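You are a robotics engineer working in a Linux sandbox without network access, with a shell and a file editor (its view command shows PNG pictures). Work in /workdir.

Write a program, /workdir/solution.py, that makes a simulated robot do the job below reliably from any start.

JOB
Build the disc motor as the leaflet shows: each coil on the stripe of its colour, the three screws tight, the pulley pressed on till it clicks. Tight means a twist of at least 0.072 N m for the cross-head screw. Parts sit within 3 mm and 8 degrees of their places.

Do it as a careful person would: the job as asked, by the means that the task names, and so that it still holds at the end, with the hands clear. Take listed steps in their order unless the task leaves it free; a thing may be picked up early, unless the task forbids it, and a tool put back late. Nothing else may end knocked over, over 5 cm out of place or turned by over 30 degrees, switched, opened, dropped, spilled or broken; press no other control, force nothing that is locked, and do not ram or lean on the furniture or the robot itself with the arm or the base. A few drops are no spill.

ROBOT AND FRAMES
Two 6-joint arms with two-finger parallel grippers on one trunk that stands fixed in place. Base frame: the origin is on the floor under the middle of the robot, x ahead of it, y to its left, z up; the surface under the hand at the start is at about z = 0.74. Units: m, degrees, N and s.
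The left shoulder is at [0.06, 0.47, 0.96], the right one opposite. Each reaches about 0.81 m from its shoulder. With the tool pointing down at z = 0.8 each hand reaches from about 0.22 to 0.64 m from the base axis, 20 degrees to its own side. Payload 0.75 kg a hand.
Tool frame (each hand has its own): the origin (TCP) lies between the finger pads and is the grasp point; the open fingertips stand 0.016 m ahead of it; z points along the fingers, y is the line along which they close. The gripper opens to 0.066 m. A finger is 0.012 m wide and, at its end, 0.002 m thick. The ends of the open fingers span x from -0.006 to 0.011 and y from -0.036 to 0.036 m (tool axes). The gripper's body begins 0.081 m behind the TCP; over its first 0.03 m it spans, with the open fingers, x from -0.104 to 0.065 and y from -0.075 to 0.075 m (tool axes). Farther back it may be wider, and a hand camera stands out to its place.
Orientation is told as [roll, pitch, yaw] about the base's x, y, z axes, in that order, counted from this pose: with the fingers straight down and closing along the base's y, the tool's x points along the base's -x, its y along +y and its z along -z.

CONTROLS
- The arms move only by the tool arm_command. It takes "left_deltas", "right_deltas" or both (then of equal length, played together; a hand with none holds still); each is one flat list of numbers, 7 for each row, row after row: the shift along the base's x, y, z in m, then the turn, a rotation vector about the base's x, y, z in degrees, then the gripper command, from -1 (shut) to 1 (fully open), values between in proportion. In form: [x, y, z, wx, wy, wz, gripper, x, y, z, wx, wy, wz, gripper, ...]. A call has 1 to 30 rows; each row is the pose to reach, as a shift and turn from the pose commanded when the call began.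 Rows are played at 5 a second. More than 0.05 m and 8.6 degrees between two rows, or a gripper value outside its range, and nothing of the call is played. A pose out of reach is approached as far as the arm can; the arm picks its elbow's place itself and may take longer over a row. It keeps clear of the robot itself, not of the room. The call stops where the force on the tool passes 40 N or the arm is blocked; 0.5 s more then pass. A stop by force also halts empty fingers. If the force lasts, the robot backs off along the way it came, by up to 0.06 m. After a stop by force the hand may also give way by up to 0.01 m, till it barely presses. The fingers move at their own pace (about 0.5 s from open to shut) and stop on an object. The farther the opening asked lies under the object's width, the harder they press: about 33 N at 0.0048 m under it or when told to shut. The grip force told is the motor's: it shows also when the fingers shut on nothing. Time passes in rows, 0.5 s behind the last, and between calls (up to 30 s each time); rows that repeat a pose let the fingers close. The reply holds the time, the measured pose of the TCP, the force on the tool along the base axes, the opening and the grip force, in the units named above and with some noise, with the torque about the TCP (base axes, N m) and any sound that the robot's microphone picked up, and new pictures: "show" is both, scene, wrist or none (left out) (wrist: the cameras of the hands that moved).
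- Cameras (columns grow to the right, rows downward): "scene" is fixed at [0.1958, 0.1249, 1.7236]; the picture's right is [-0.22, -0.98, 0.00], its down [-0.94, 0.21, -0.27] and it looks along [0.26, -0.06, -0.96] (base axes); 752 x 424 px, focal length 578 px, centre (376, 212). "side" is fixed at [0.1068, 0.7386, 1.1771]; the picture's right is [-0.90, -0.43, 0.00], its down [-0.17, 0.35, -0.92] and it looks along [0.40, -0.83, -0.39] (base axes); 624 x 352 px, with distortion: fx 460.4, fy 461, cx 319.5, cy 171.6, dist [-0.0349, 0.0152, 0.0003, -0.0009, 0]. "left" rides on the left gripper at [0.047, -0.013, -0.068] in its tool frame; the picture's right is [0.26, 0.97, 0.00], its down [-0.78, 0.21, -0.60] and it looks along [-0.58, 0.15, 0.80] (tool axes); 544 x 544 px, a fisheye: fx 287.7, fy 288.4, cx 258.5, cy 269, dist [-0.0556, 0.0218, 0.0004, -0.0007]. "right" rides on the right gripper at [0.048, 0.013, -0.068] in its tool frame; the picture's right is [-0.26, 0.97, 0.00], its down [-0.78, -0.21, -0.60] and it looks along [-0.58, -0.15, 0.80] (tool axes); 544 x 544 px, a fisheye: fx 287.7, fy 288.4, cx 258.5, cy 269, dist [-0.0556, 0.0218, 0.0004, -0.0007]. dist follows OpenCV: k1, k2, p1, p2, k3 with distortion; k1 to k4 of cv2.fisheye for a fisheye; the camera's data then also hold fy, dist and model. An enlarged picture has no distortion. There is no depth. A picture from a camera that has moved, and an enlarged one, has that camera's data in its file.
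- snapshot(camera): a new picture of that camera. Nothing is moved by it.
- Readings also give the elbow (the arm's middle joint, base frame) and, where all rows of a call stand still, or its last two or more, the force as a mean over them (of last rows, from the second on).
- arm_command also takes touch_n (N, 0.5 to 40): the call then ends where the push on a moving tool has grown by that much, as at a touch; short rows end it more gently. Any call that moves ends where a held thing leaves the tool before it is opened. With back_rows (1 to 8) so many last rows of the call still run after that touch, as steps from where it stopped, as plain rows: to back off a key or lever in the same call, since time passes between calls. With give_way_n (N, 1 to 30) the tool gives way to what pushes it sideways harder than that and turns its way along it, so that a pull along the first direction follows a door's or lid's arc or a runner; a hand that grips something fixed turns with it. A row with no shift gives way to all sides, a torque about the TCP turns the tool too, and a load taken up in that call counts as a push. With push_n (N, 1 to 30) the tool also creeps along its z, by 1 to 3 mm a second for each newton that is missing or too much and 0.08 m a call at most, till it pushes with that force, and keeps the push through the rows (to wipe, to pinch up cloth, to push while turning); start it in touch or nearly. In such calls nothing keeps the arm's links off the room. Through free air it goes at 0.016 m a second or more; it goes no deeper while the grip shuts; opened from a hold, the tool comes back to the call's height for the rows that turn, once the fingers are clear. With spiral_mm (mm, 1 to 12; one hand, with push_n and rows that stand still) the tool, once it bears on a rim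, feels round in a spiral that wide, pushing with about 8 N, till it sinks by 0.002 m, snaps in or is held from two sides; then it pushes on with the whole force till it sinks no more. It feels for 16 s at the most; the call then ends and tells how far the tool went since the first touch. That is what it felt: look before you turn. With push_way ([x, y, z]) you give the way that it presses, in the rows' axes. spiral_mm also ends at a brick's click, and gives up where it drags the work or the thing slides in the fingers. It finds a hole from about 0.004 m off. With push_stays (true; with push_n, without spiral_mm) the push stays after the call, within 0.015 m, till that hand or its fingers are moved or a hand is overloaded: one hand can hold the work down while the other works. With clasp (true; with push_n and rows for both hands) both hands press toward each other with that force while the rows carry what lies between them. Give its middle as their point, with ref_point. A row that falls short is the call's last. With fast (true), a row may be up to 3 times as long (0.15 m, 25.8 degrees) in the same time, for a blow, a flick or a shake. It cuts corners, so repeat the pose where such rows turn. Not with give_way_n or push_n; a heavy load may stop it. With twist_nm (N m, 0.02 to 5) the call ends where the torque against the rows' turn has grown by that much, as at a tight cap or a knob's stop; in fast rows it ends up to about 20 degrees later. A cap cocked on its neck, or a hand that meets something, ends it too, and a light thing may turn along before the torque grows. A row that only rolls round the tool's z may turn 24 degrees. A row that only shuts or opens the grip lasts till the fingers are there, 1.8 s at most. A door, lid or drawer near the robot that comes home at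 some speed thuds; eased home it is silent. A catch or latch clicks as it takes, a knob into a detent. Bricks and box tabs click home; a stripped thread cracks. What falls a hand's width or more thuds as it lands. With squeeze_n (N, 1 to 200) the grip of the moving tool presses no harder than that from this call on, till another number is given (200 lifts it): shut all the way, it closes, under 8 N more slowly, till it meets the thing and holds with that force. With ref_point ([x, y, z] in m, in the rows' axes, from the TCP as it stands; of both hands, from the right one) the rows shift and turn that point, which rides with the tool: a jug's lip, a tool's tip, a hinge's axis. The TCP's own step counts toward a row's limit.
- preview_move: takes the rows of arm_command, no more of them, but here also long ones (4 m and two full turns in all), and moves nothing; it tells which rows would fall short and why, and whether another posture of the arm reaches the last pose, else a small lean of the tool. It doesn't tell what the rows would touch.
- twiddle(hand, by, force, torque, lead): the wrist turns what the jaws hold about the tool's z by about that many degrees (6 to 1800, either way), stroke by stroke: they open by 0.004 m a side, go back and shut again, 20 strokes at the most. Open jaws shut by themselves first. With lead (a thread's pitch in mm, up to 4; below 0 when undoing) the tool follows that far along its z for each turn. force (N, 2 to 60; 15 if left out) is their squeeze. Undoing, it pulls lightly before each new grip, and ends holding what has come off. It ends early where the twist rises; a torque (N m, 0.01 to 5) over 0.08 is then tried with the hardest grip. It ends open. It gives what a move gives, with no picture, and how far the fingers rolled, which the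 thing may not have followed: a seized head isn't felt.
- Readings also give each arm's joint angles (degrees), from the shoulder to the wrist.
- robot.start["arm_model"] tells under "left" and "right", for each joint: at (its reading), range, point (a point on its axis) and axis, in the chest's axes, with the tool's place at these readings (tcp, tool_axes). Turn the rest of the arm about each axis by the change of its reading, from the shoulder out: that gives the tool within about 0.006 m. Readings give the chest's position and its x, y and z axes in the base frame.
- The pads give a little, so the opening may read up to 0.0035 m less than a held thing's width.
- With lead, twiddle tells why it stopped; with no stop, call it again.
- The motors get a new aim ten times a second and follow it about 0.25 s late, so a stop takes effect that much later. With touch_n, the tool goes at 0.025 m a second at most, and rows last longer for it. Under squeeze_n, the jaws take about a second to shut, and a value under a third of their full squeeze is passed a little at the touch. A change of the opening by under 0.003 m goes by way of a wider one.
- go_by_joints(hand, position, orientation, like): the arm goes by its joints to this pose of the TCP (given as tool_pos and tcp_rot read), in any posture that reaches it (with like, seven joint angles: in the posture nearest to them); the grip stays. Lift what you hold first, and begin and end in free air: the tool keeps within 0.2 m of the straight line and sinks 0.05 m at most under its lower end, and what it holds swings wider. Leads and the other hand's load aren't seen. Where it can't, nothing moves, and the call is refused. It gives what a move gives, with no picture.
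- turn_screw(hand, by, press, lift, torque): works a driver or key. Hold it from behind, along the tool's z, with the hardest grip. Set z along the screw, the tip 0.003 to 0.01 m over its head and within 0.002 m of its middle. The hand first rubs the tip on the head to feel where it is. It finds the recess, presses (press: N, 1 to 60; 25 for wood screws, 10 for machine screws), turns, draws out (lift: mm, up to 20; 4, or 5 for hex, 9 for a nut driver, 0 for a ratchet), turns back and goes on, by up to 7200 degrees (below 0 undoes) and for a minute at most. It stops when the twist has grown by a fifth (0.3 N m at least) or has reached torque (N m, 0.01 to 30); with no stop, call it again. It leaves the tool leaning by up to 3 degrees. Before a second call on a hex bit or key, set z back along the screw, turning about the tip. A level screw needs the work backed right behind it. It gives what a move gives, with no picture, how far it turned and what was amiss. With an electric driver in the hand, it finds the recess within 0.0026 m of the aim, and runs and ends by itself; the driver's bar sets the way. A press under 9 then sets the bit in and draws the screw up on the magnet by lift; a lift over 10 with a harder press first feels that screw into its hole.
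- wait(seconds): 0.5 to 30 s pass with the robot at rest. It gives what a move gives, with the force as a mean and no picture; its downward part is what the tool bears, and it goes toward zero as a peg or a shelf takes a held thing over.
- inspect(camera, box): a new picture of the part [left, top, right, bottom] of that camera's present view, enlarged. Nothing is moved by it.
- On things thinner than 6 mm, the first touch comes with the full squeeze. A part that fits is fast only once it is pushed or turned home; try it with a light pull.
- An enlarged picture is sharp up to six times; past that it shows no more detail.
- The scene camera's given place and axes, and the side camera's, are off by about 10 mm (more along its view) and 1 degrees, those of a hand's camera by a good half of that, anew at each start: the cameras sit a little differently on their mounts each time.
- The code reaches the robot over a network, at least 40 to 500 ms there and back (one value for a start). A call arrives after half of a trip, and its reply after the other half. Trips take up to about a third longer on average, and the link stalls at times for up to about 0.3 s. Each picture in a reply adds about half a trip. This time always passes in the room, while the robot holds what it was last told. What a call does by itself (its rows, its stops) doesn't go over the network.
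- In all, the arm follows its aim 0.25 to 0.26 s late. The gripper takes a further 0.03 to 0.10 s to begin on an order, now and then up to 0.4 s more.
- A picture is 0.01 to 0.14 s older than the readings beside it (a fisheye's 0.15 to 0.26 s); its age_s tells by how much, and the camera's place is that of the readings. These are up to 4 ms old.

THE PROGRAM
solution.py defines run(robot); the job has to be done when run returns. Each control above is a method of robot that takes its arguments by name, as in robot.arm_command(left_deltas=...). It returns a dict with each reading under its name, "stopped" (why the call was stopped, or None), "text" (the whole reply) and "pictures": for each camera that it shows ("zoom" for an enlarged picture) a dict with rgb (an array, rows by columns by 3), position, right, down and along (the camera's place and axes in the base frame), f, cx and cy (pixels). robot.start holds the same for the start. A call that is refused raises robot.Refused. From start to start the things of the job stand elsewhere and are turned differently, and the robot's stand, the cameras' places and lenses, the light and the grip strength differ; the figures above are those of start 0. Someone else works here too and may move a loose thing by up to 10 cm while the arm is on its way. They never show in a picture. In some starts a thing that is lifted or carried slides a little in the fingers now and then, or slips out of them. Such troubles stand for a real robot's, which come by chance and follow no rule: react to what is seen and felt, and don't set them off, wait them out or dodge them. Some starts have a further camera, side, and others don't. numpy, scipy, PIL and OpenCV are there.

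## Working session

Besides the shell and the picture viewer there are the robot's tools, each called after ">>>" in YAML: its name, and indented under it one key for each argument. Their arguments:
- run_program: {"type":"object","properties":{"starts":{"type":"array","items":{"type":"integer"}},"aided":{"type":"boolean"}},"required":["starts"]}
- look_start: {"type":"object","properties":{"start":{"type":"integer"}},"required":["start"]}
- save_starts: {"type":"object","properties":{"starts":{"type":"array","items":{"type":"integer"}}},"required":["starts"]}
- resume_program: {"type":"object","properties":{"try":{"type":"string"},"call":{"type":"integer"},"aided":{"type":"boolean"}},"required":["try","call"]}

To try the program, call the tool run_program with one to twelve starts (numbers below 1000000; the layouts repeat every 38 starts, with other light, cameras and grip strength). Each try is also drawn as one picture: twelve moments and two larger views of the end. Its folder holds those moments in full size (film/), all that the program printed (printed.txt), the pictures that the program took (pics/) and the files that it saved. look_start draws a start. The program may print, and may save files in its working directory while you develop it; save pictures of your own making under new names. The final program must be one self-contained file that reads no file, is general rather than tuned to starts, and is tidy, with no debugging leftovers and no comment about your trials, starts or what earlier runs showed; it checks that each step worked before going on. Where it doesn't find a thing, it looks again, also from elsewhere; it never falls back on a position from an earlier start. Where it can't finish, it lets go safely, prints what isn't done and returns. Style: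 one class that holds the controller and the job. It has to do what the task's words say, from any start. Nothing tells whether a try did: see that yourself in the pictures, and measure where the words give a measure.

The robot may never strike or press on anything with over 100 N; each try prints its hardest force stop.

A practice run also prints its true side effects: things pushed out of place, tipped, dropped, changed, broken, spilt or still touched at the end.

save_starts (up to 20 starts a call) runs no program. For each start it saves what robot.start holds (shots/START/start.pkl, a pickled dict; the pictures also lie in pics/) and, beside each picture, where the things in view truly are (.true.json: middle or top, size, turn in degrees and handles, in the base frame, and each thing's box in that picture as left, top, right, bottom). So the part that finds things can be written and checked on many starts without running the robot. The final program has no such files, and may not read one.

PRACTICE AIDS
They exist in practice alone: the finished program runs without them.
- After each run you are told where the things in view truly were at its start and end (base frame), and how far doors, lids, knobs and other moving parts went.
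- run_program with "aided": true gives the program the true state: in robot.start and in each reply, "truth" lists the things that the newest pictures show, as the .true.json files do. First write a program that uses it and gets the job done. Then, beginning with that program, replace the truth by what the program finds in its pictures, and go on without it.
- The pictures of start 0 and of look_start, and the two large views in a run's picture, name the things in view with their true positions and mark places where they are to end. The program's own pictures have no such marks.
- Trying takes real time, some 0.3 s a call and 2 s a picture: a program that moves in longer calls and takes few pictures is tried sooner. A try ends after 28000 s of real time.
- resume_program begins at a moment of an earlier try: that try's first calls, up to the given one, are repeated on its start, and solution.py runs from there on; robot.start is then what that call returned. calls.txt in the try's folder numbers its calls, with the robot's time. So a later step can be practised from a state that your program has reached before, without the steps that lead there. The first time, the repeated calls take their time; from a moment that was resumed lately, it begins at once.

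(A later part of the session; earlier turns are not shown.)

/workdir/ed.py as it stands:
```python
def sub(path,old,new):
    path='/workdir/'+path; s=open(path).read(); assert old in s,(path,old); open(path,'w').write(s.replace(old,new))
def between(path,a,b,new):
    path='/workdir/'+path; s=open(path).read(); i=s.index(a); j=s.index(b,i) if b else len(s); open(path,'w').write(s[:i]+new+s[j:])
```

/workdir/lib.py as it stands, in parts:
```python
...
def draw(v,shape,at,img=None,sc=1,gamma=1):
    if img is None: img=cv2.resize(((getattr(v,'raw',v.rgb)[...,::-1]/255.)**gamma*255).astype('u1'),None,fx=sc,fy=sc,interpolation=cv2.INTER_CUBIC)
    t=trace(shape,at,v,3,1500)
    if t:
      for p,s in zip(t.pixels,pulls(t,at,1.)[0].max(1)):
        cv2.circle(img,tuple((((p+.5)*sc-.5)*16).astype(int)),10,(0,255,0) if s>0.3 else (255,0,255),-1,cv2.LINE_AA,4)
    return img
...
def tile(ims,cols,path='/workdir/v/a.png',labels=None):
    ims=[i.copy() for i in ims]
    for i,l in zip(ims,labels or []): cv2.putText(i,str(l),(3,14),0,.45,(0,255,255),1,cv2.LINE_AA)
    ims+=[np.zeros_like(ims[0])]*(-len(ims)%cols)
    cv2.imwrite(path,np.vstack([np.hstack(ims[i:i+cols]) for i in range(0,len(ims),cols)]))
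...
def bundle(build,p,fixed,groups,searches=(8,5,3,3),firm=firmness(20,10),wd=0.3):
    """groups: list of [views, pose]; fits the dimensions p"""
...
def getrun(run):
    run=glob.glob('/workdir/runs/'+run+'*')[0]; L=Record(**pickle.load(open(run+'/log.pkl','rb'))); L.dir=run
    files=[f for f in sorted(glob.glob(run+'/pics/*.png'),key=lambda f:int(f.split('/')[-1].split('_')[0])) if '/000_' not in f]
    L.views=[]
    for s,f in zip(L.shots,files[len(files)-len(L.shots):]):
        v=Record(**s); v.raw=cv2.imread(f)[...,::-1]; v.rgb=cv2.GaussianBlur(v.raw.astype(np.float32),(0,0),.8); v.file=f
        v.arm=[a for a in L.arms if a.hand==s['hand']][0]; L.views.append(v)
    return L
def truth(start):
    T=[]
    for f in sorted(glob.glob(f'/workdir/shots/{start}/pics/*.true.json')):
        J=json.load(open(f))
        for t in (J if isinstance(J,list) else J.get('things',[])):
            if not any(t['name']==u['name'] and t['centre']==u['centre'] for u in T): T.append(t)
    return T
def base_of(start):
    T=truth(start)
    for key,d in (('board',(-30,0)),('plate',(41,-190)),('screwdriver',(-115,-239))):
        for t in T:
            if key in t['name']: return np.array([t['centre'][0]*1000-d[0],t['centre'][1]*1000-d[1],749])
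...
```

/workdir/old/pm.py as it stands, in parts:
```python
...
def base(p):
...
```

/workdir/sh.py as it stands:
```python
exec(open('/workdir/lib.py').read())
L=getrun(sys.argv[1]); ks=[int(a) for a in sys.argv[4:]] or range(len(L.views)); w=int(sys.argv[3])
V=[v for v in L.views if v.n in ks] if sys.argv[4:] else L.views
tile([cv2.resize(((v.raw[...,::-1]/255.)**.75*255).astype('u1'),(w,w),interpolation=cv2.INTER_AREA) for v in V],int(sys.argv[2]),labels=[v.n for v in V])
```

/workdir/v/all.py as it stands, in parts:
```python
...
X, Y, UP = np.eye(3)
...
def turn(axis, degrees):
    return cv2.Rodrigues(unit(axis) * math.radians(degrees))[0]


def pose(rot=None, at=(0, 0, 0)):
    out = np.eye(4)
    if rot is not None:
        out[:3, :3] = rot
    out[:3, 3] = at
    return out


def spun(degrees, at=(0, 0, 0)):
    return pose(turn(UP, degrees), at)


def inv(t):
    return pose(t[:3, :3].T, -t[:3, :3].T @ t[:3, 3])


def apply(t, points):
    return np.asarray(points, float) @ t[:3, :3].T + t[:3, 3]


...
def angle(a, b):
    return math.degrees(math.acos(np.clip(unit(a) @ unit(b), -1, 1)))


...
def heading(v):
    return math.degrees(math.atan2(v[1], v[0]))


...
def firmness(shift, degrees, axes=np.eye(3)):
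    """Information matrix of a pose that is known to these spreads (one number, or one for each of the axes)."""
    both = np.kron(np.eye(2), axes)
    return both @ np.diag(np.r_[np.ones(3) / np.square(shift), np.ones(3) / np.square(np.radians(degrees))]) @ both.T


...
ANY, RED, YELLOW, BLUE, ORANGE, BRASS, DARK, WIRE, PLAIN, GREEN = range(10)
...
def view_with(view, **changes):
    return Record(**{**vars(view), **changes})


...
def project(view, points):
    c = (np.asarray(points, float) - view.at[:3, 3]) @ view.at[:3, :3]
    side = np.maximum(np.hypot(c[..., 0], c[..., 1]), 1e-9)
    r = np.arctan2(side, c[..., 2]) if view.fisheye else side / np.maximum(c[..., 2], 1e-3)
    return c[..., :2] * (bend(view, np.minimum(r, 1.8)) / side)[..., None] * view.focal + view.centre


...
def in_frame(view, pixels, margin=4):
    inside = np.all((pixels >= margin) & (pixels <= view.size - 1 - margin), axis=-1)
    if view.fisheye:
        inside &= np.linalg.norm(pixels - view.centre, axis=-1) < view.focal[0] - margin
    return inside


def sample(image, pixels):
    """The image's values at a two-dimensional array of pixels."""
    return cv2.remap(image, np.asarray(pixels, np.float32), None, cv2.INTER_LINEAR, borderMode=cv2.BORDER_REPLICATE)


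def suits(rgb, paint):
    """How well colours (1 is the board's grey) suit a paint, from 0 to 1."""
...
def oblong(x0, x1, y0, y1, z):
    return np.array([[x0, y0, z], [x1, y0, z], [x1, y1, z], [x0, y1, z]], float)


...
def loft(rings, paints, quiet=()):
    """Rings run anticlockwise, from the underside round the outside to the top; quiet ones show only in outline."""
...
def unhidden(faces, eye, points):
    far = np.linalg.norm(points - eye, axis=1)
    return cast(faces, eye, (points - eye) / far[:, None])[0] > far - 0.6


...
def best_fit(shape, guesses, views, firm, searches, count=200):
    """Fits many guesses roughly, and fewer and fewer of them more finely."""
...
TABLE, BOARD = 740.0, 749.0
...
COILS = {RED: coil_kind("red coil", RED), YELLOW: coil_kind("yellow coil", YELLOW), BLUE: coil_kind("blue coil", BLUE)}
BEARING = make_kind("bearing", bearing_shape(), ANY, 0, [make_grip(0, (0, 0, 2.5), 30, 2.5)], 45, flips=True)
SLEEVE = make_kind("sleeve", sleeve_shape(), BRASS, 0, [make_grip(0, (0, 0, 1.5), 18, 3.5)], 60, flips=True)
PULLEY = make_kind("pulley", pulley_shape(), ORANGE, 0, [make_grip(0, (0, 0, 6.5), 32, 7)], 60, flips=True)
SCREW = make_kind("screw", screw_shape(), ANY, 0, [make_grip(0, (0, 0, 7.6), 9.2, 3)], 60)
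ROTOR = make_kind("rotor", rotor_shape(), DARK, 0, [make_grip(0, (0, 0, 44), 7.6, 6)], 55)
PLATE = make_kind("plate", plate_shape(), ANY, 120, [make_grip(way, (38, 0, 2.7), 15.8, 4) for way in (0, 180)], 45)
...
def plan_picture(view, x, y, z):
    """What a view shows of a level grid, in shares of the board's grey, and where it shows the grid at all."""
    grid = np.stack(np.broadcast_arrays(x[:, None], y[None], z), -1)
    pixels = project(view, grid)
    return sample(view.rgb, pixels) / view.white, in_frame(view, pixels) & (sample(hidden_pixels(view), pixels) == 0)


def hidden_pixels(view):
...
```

View /workdir/v/a.png

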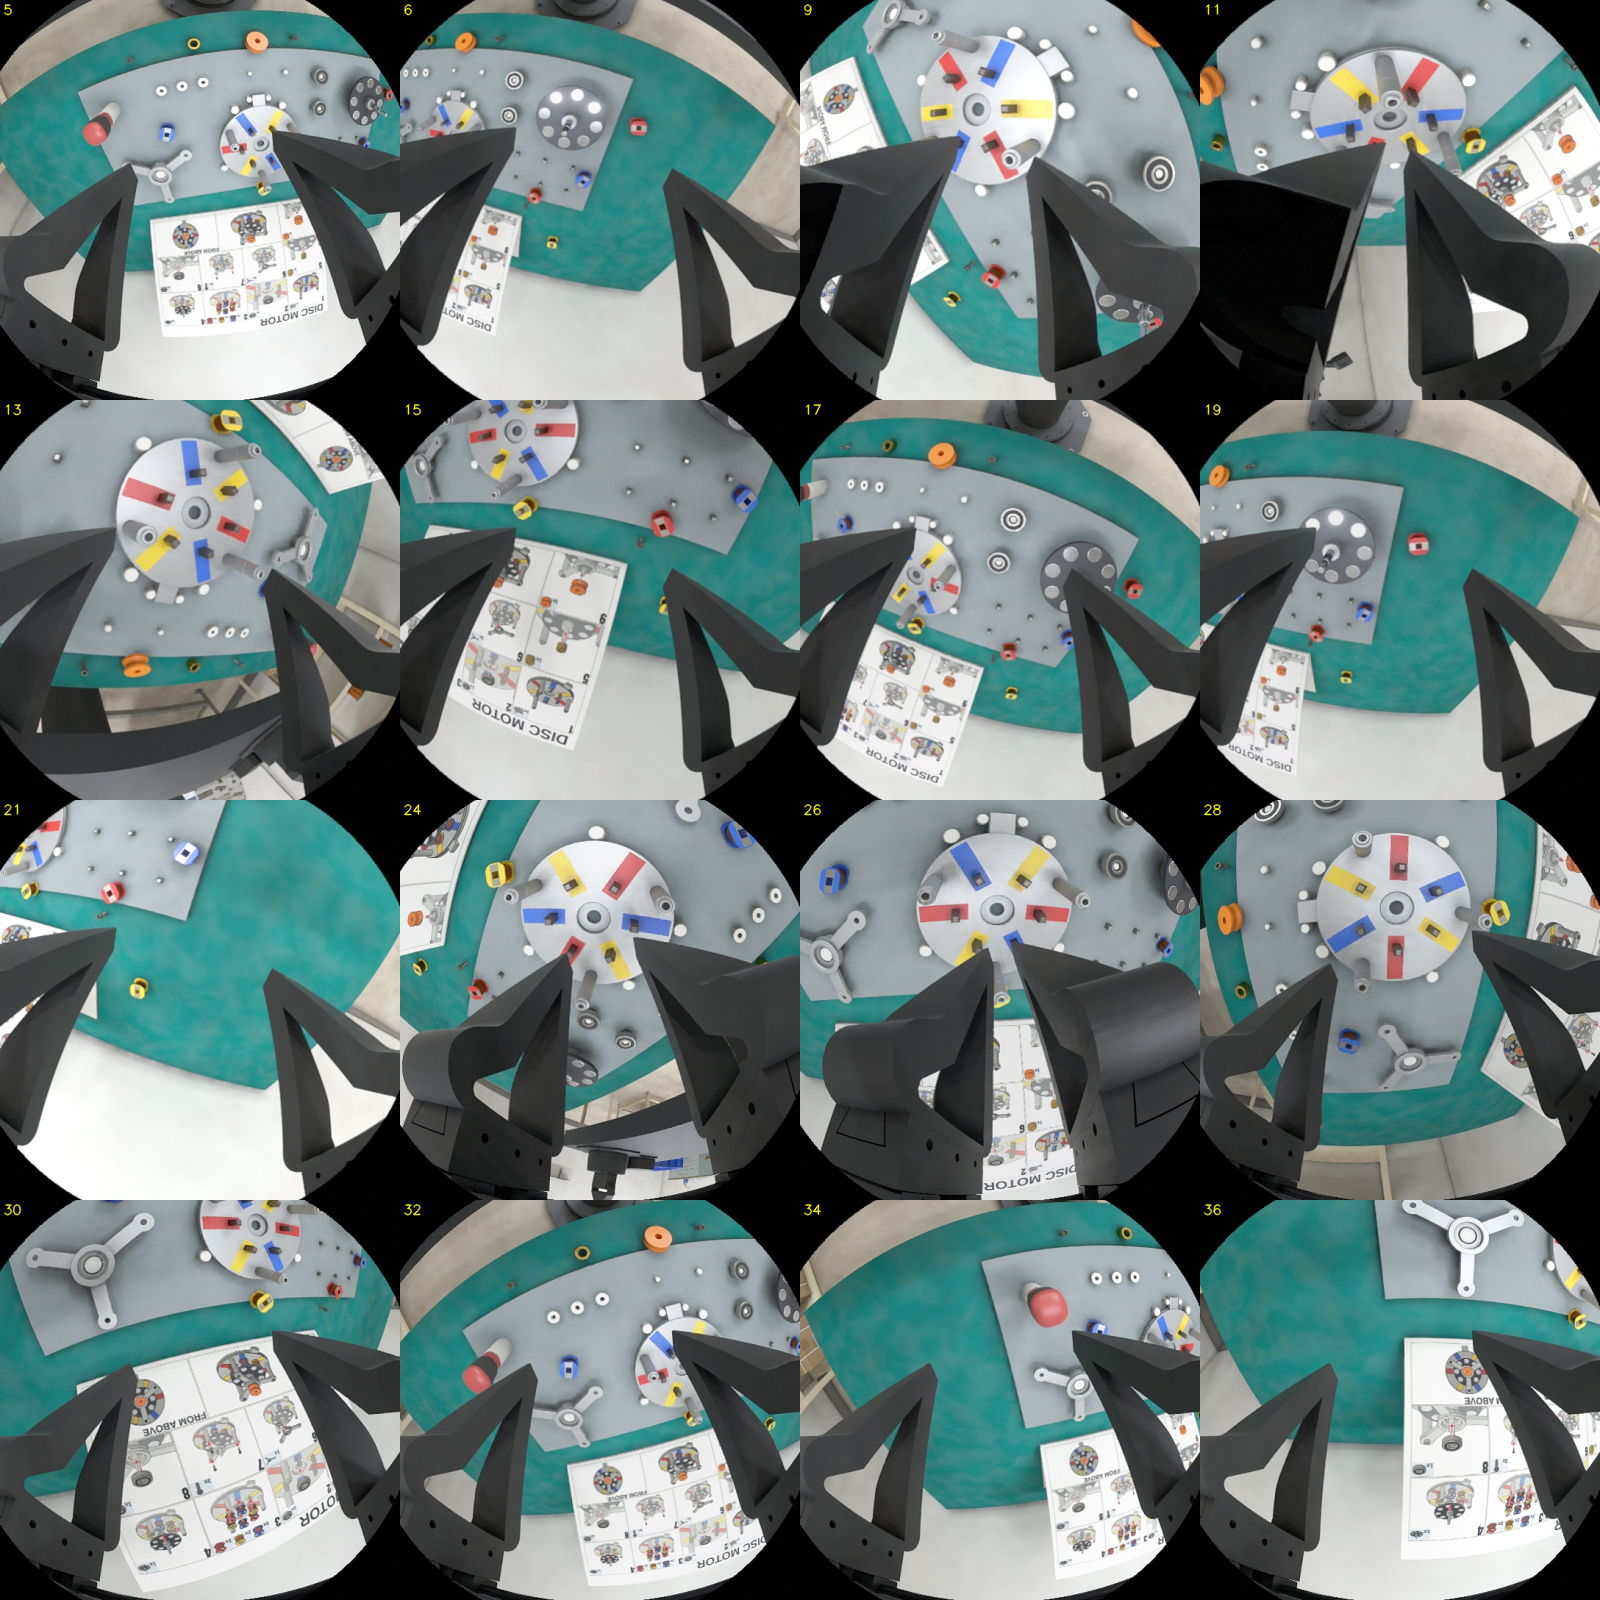

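```bash
cd /workdir; python3 - <<'E'
exec(open('ed.py').read())
sub('lib.py',"run=glob.glob('/workdir/runs/'+run+'*')[0];","run=sorted(glob.glob('/workdir/runs/'+run+'*'),key=len)[0];")
E
cat > v/t1.py <<'E'
exec(open('/workdir/lib.py').read())
ims=[]
for s in (1,5,8,9,13,14,16,19,21,22):
    L=getrun('028_start%d'%s); base=L.base
    x,y=np.arange(-260,330,1.5),np.arange(-450,450,1.5)
    st=[];
    for v in L.views:
        local=view_with(v,at=inv(base)@v.at,screens=apply(inv(base),v.screens))
        rgb,seen=plan_picture(local,x,y,0.0); rgb[~seen]=np.nan; st.append(rgb)
    st=np.array(st); m=np.nanmedian(st,0); n=(~np.isnan(st[...,0])).sum(0)
    im=np.nan_to_num(m*120).clip(0,255).astype('u1')[::-1,::-1,::-1]; ims.append(np.ascontiguousarray(im))
    if s==1: ims2=cv2.applyColorMap((n*20).clip(0,255).astype('u1')[::-1,::-1],cv2.COLORMAP_JET)
    print(s,base[:3,3],heading(base[:3,0]),base_of(s))
tile(ims+[ims2],3,labels=[1,5,8,9,13,14,16,19,21,22])
E
python3 v/t1.py 2>&1 | grep -v Warn
```

```text
  st=np.array(st); m=np.nanmedian(st,0); n=(~np.isnan(st[...,0])).sum(0)
1 [ 496.87 -180.25  749.  ] 3.0476927305394708 [ 480. -170.  749.]
5 [ 534.93 -103.98  749.  ] 3.2324489828371723 [ 530. -120.  749.]
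8 [485.58 -59.32 749.  ] 2.1614792135513055 [480. -70. 749.]
9 [465.9   19.34 749.  ] -6.516932118781285 [480.  30. 749.]
13 [480.31 -86.54 749.  ] -1.6362264187220101 [480. -70. 749.]
14 [470.4  -77.95 749.  ] -2.9229221062410384 [480. -70. 749.]
16 [ 423.71 -149.99  749.  ] -3.494197425293667 [ 430. -170.  749.]
19 [ 476.79 -116.91  749.  ] 5.47632625795058 [ 480. -120.  749.]
21 [ 480.14 -132.62  749.  ] 0.33948240315030903 [ 480. -120.  749.]
22 [ 464.33 -233.86  749.  ] -1.8025700434777467 [ 480. -220.  749.]
```

View /workdir/v/a.png

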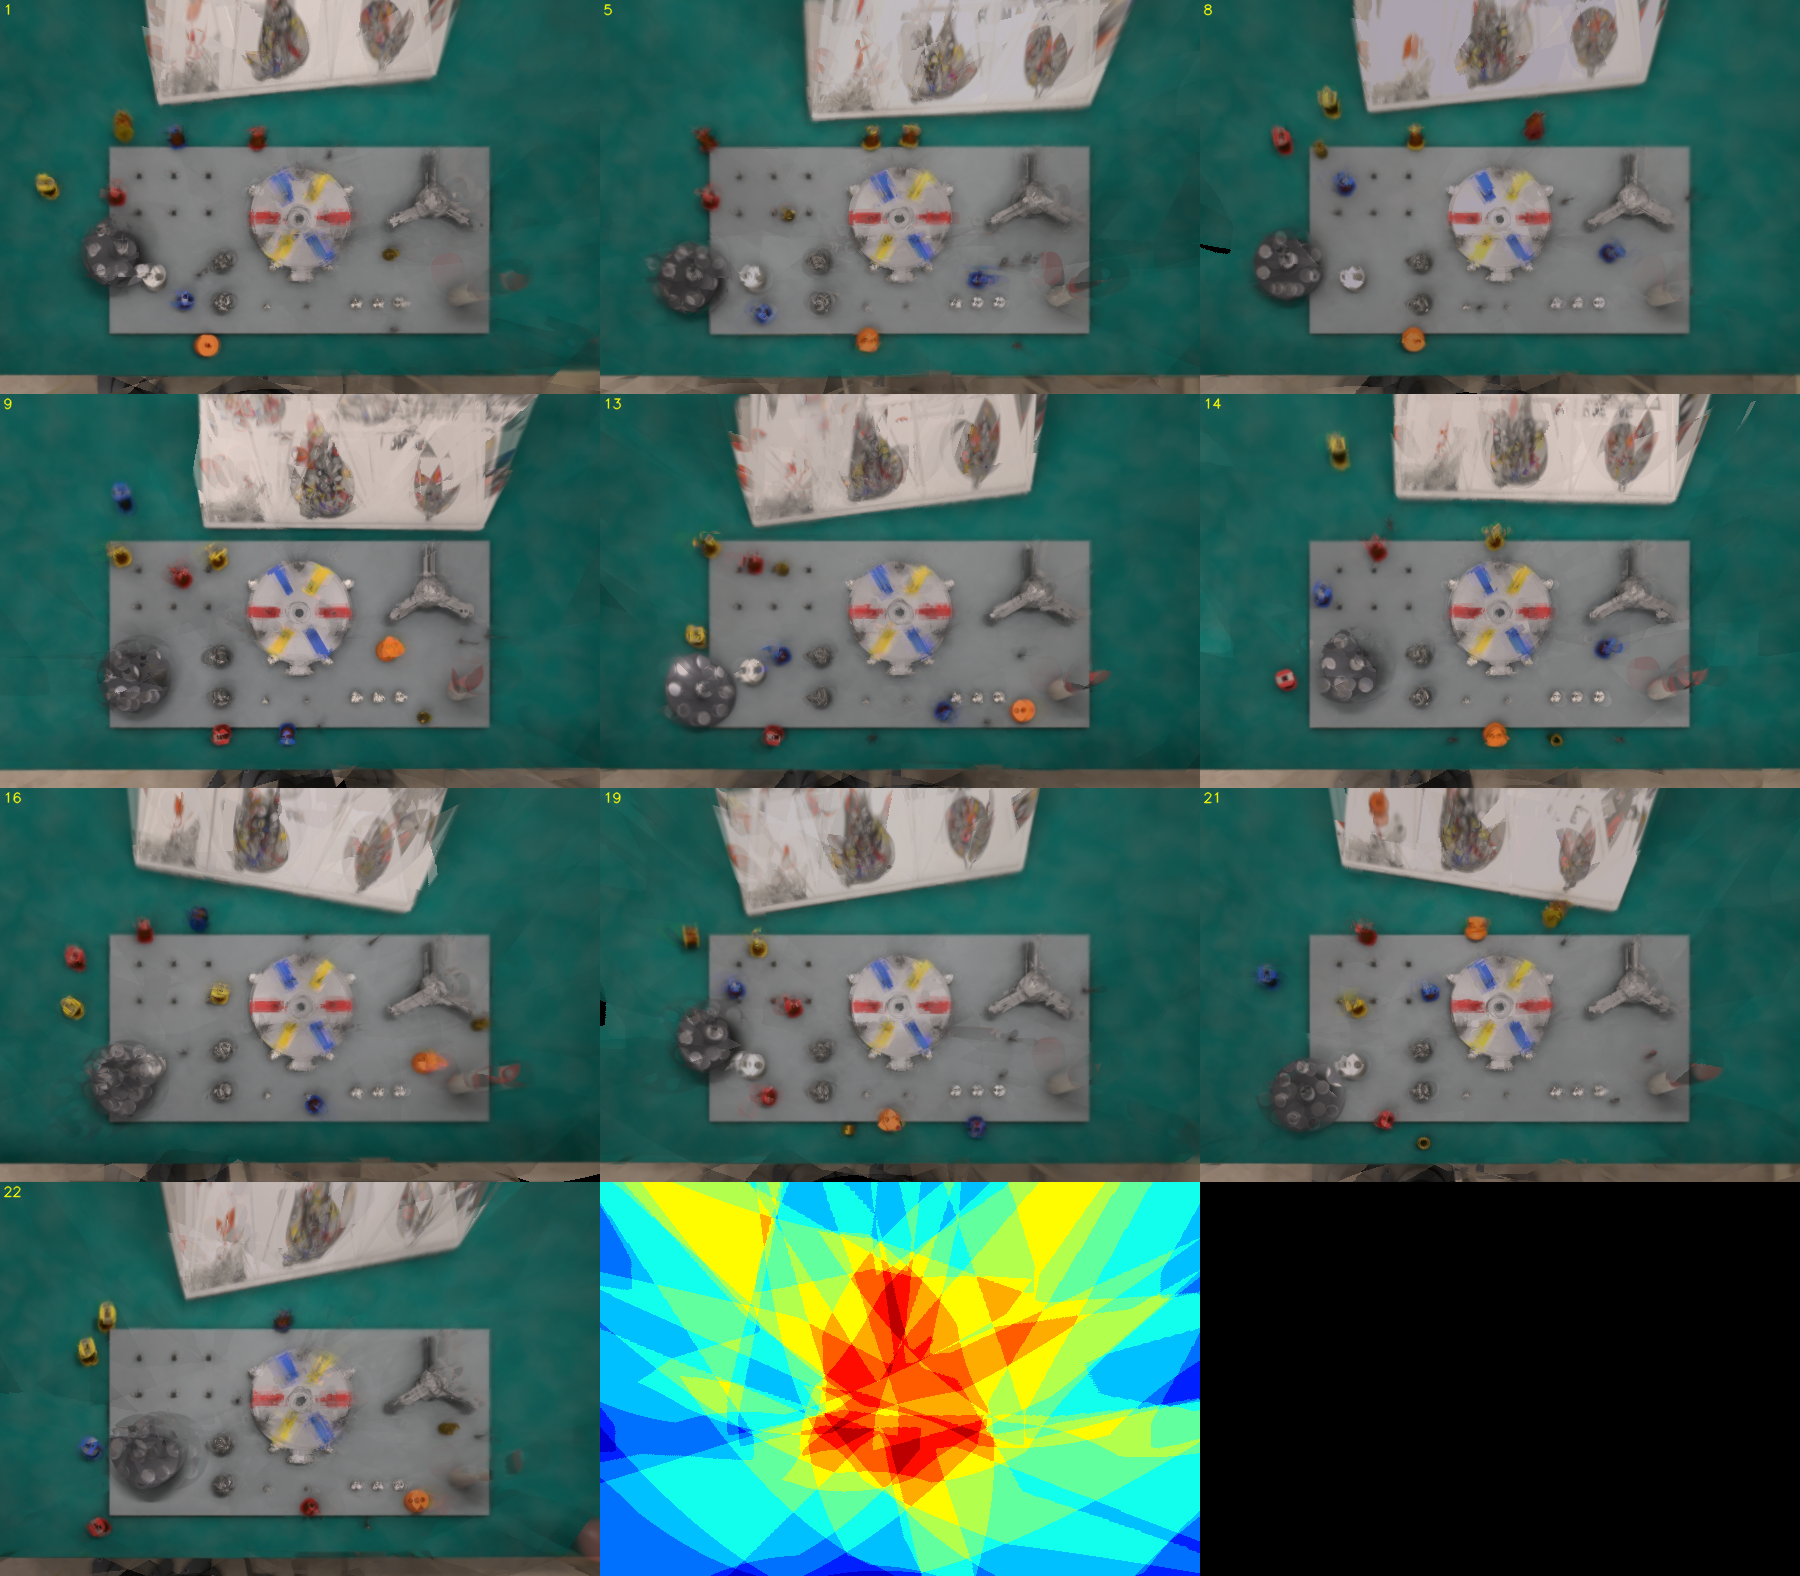

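```bash
cd /workdir; cat >> lib.py <<'E'
KINDS=(('red coil', COILS[RED]), ('yellow coil', COILS[YELLOW]), ('blue coil', COILS[BLUE]), ('bearing', BEARING), ('sleeve', SLEEVE),('pulley', PULLEY), ('head screw', SCREW), ('rotor', ROTOR), ('plate', PLATE))
def true_parts(start):
    b=base_of(start); out=[]
    for t in truth(start):
        k=next((k for key,k in KINDS if key in t['name']),None)
        if k: out.append(Record(kind=k,c=np.array(t['centre'])*1000-b,yaw=t['yaw'],tilt=t['tilt']))
    return out
SET=(1,5,8,9,13,14,16,19,21,22)
E
cat > v/t2.py <<'E'
exec(open('/workdir/lib.py').read())
ims=[];lab=[]
for s in SET:
    L=getrun('028_start%d'%s); base=L.base
    T=[t for t in true_parts(s) if t.kind is SCREW]; print(s,[(t.c.round(),t.tilt) for t in T])
    for t in T:
        p=apply(base,t.c)
        V=sorted([v for v in L.views if in_frame(v,project(v,p),12) and unhidden(v.screens,v.at[:3,3],p[None])[0]],key=lambda v:np.linalg.norm(v.at[:3,3]-p))
        for k in range(6):
            if k<len(V):
                v=V[k]; c=project(v,p); h=24; sc=100/2/h
                M=np.array([[sc,0,50-c[0]*sc],[0,sc,50-c[1]*sc]])
                ims.append(cv2.warpAffine(np.ascontiguousarray(v.raw[...,::-1]),M,(100,100),flags=cv2.INTER_CUBIC)); lab.append('%d %d'%(s,np.linalg.norm(v.at[:3,3]-p)))
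            else: ims.append(np.zeros((100,100,3),'u1')); lab.append('')
tile(ims,18,labels=lab)
E
python3 v/t2.py
```

```text
1 [(array([-164., -138.,   10.]), 0), (array([-83., 150.,  10.]), 0)]
5 [(array([ -68., -152.,   10.]), 0), (array([-189., -176.,    1.]), 0), (array([ -62., -185.,   10.]), 0)]
8 [(array([ 27., -96.,  10.]), 0), (array([-131.,   30.,   10.]), 0), (array([  31., -280.,   10.]), 0)]
9 [(array([ -42., -241.,   10.]), 0), (array([-169.,  -29.,   10.]), 0), (array([ -34., -280.,   10.]), 0)]
13 [(array([-186.,   40.,    1.]), 0), (array([ -63., -179.,   10.]), 0), (array([-161., -129.,   10.]), 0)]
14 [(array([132., 164.,   1.]), 0), (array([-188., -179.,    1.]), 0), (array([-189.,   70.,    1.]), 0)]
16 [(array([105., -11.,  10.]), 0), (array([-68., 171.,  10.]), 0)]
19 [(array([-102., -151.,   10.]), 0), (array([  25., -276.,   10.]), 0), (array([ -47., -165.,   10.]), 0)]
21 [(array([ 96., -94.,  10.]), 0), (array([ -74., -220.,   10.]), 0), (array([-140., -168.,   10.]), 0)]
22 [(array([ -52., -264.,   10.]), 0), (array([ 1., 93., 10.]), 0), (array([-181., -104.,   -6.]), 81)]
```

View /workdir/v/a.png

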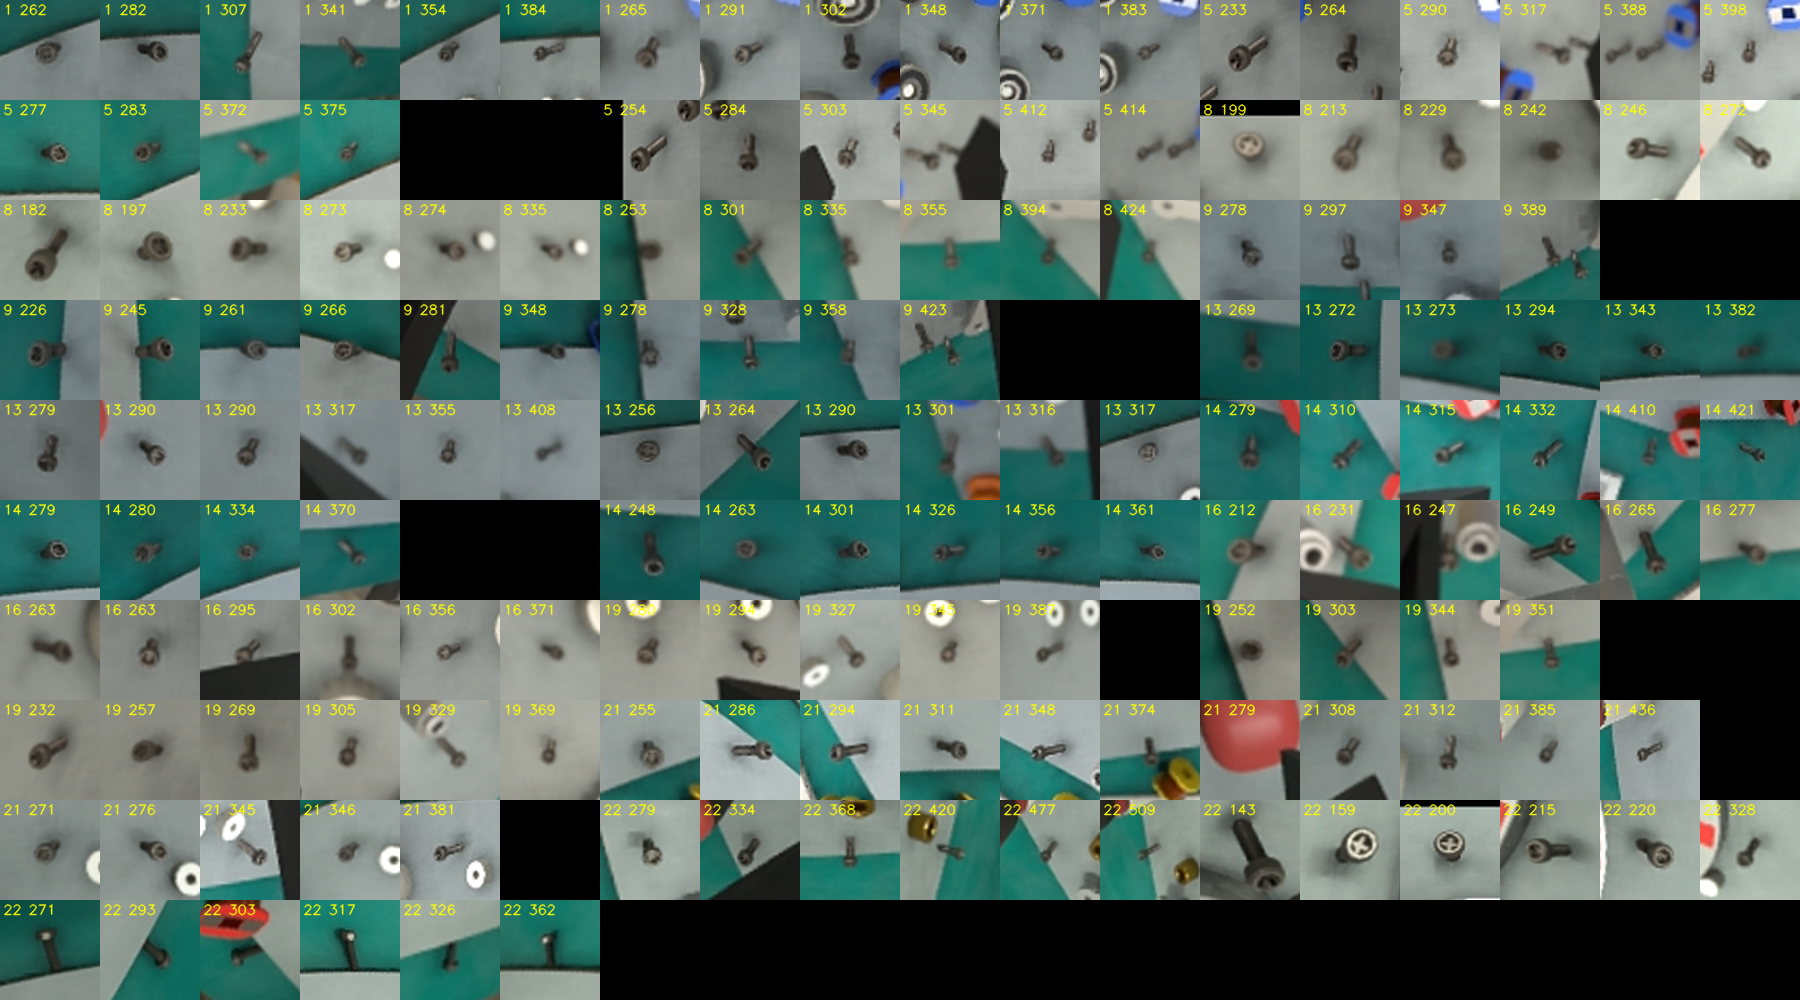

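```bash
cd /workdir; python3 - <<'E'
exec(open('/workdir/lib.py').read())
import collections
C=collections.Counter()
for s in range(26):
    for t in truth(s):
        C[t['name']]+=1
        if not any(k in t['name'] for k in ('coil','bearing','sleeve','pulley','screw','rotor','plate','motor base','board')): print(s,t)
print(C)
for s in range(26):
    print(s,[(t.kind.name[:8],tuple(int(a) for a in t.c.round()),t.tilt) for t in true_parts(s) if t.tilt>3])
E
python3 sh.py 028_start22 4 400 5 32 34 36 6 17 19 21
```

```text
Counter({'cross-head screw': 75, 'red coil': 52, 'yellow coil': 52, 'blue coil': 52, 'ball bearing': 52, 'black magnet rotor': 26, 'brass spacer sleeve': 26, 'three-armed end plate': 26, 'orange pulley': 26, 'stubby screwdriver': 22, 'motor base': 4, 'motor kit board': 3})
0 [('red coil', (120, 105, 6), 27), ('yellow c', (119, -37, 6), 29), ('sleeve', (26, 299, 0), 90)]
1 [('red coil', (118, 63, 6), 31), ('blue coi', (120, 182, 6), 25), ('yellow c', (134, 263, 4), 90)]
2 [('pulley', (-178, -85, 5), 27)]
3 [('red coil', (-179, -2, 6), 28), ('blue coi', (62, 295, 6), 27), ('pulley', (-179, -170, 5), 25)]
4 []
5 [('yellow c', (122, -15, 5), 32), ('red coil', (118, 288, 6), 29), ('yellow c', (119, 42, 6), 28), ('pulley', (-179, 48, 5), 25)]
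6 [('yellow c', (120, 284, 5), 31), ('blue coi', (118, 134, 6), 29)]
7 [('red coil', (-180, 68, 6), 27), ('yellow c', (-180, 192, 6), 27)]
8 [('red coil', (135, -51, 4), 90), ('yellow c', (119, 126, 6), 28), ('pulley', (-179, 129, 5), 25)]
9 [('red coil', (-180, 116, 5), 27), ('blue coi', (-179, 18, 6), 29)]
10 [('red coil', (125, 61, 4), 22)]
11 [('blue coi', (119, -51, 6), 28), ('sleeve', (-180, -173, 0), 90)]
12 [('blue coi', (119, 76, 6), 37)]
13 [('red coil', (-182, 189, 5), 25), ('rotor', (-122, 287, 31), 20)]
14 [('pulley', (-180, 7, 4), 23)]
15 []
16 [('blue coi', (131, 151, 4), 90)]
17 [('yellow c', (-179, 121, 6), 27)]
18 [('red coil', (-179, 81, 5), 31), ('yellow c', (-2, 293, 6), 32), ('yellow c', (77, 311, 4), 90), ('blue coi', (120, 20, 6), 28)]
19 [('blue coi', (-178, -113, 6), 32), ('yellow c', (103, 312, 4), 90), ('sleeve', (-183, 77, 0), 90)]
20 [('red coil', (-181, 213, 5), 25), ('blue coi', (135, 188, 4), 90), ('sleeve', (120, 25, 1), 38)]
21 [('yellow c', (137, -80, 4), 90), ('pulley', (116, 36, 6), 32)]
22 [('blue coi', (119, 25, 7), 46), ('screw', (-181, -104, -6), 81)]
23 [('red coil', (57, 308, 4), 90)]
24 [('yellow c', (119, 280, 6), 28), ('yellow c', (119, 117, 6), 28), ('blue coi', (-1, 294, 6), 29)]
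25 [('yellow c', (-179, 67, 6), 28), ('sleeve', (-186, 174, 0), 90)]
```

View /workdir/v/a.png

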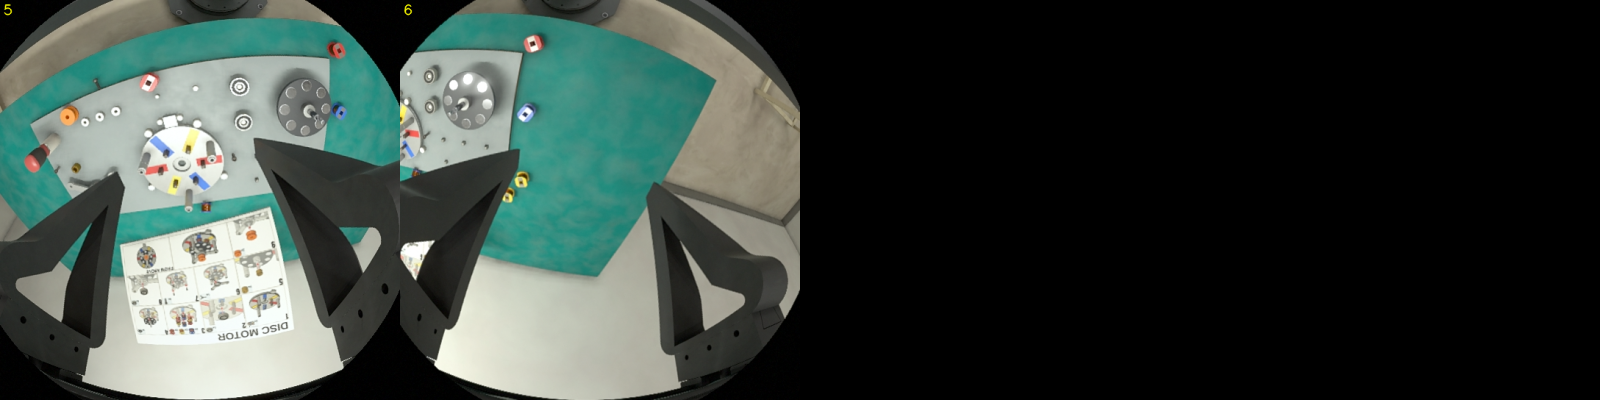

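```bash
cd /workdir; cat > v/t3.py <<'E'
exec(open('/workdir/lib.py').read())
def votes(views, images, points):
    total, weight = 0.0, 0.0
    for view, image in zip(views, images):
        pixels = project(view, points)
        seen = in_frame(view, pixels) & (sample(hidden_pixels(view), pixels) == 0)
        near = seen * (250 / np.linalg.norm(points - view.at[:3, 3], axis=-1)) ** 2
        total, weight = total + near * sample(image, pixels), weight + near
    return total / (weight + 0.15)
def build(p):
    v=oblong(0,p['h'],-p['w']/2,p['w']/2,0)
    return loft([v-UP*2, v, oblong(p['h']/2,p['h']/2,0,0,0)],ANY)
G=[]
for s in SET:
    L=getrun('028_start%d'%s); base=L.base
    x,y=np.arange(114,300,2.),np.arange(-450,450,2.)
    grid=apply(base,np.stack(np.broadcast_arrays(x[:,None],y[None],TABLE-BOARD),-1))
    m=votes(L.views,[(1-suits(v.rgb/v.white,GREEN)).astype('f4') for v in L.views],grid)
    b=cv2.morphologyEx((m>.55).astype('u1'),cv2.MORPH_OPEN,np.ones((21,21),'u1'))
    cols=np.flatnonzero(b.any(0)); foot=x[b.argmax(0)[cols]]
    mid=np.median(y[cols]); use=abs(y[cols]-mid)<150
    k=np.polyfit(y[cols][use],foot[use],1); on=abs(np.polyval(k,y[cols])-foot)<8
    yy=y[cols][on]; c=(yy.min()+yy.max())/2
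    at=base@spun(-math.degrees(math.atan(k[0])),(np.polyval(k,c),c,TABLE-BOARD))
    sh=build(dict(w=420,h=297))
    f=best_fit(sh,[at@pose(turn(Y,-a),UP*3) for a in (45,50,55,60,65)],L.views,firmness(5,5),(20,10,5),150)
    G.append([L.views,f.at]); r=inv(at)@f.at
    print(s,k,c,np.ptp(yy),f.score,r[:3,3],Rotation.from_matrix(r[:3,:3]).as_rotvec(degrees=True))
    if s==1: V1=L.views
p,poses=bundle(build,dict(w=420,h=297),[],G[:4],searches=(30,20,10,5,3),wd=.001)
for a in poses: print(angle(a[:3,2],UP),a[:3,3])
tile([cv2.resize(draw(v,build(p),poses[0]),(400,400),interpolation=cv2.INTER_AREA) for v in V1[:2]+V1[5:8]+V1[12:15]],4)
E
time python3 v/t3.py
```

```text
1 [ -0.1 201.7] 2.0 424.0 0.8325967713818505 [-2.64  2.02  4.96] [  0.02 -61.37   0.09]
5 [ -0.05 162.63] -78.0 424.0 0.6783835583229383 [-2.63 -0.33  4.93] [  0.1  -61.09   0.04]
8 [ -0.1  188.61] -12.0 424.0 0.7561921329938676 [-2.33  1.49  4.89] [ -0.1  -60.89   0.14]
9 [  0.01 133.98] -67.0 426.0 0.8217417681951482 [-2.46  0.71  4.81] [ -0.04 -61.48   0.05]
13 [ -0.13 164.19] 13.0 422.0 0.7187188175565158 [-2.36 -1.66  4.54] [ -0.04 -61.76   0.07]
14 [  0.02 178.96] -57.0 426.0 0.7610929166233559 [-2.94  2.63  4.74] [ -0.14 -61.76  -0.19]
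16 [  0.17 177.51] 38.0 416.0 0.7618004281263705 [-2.34  1.34  5.72] [  0.31 -60.79   0.06]
19 [ -0.16 182.33] 21.0 422.0 0.7552978995746052 [-2.42  1.28  4.97] [ -0.35 -61.5    0.03]
21 [  0.18 180.53] 34.0 412.0 0.7831842779176584 [-3.17 -4.63  5.83] [  0.47 -60.94   0.56]
22 [ -0.19 193.58] -36.0 420.0 0.8228696949967006 [-3.55  1.63  5.81] [  0.03 -60.6    0.2 ]
w=411.24(0.02) h=262.01(0.05)
60.026114673749696 [ 699.99 -170.63  752.9 ]
61.20460470349316 [ 702.25 -166.87  751.76]
60.151429410513316 [671.57 -56.24 750.51]
60.07892105598574 [592.21 -67.71 752.33]
real	0m10.206s
user	0m8.989s
sys	0m0.976s
```

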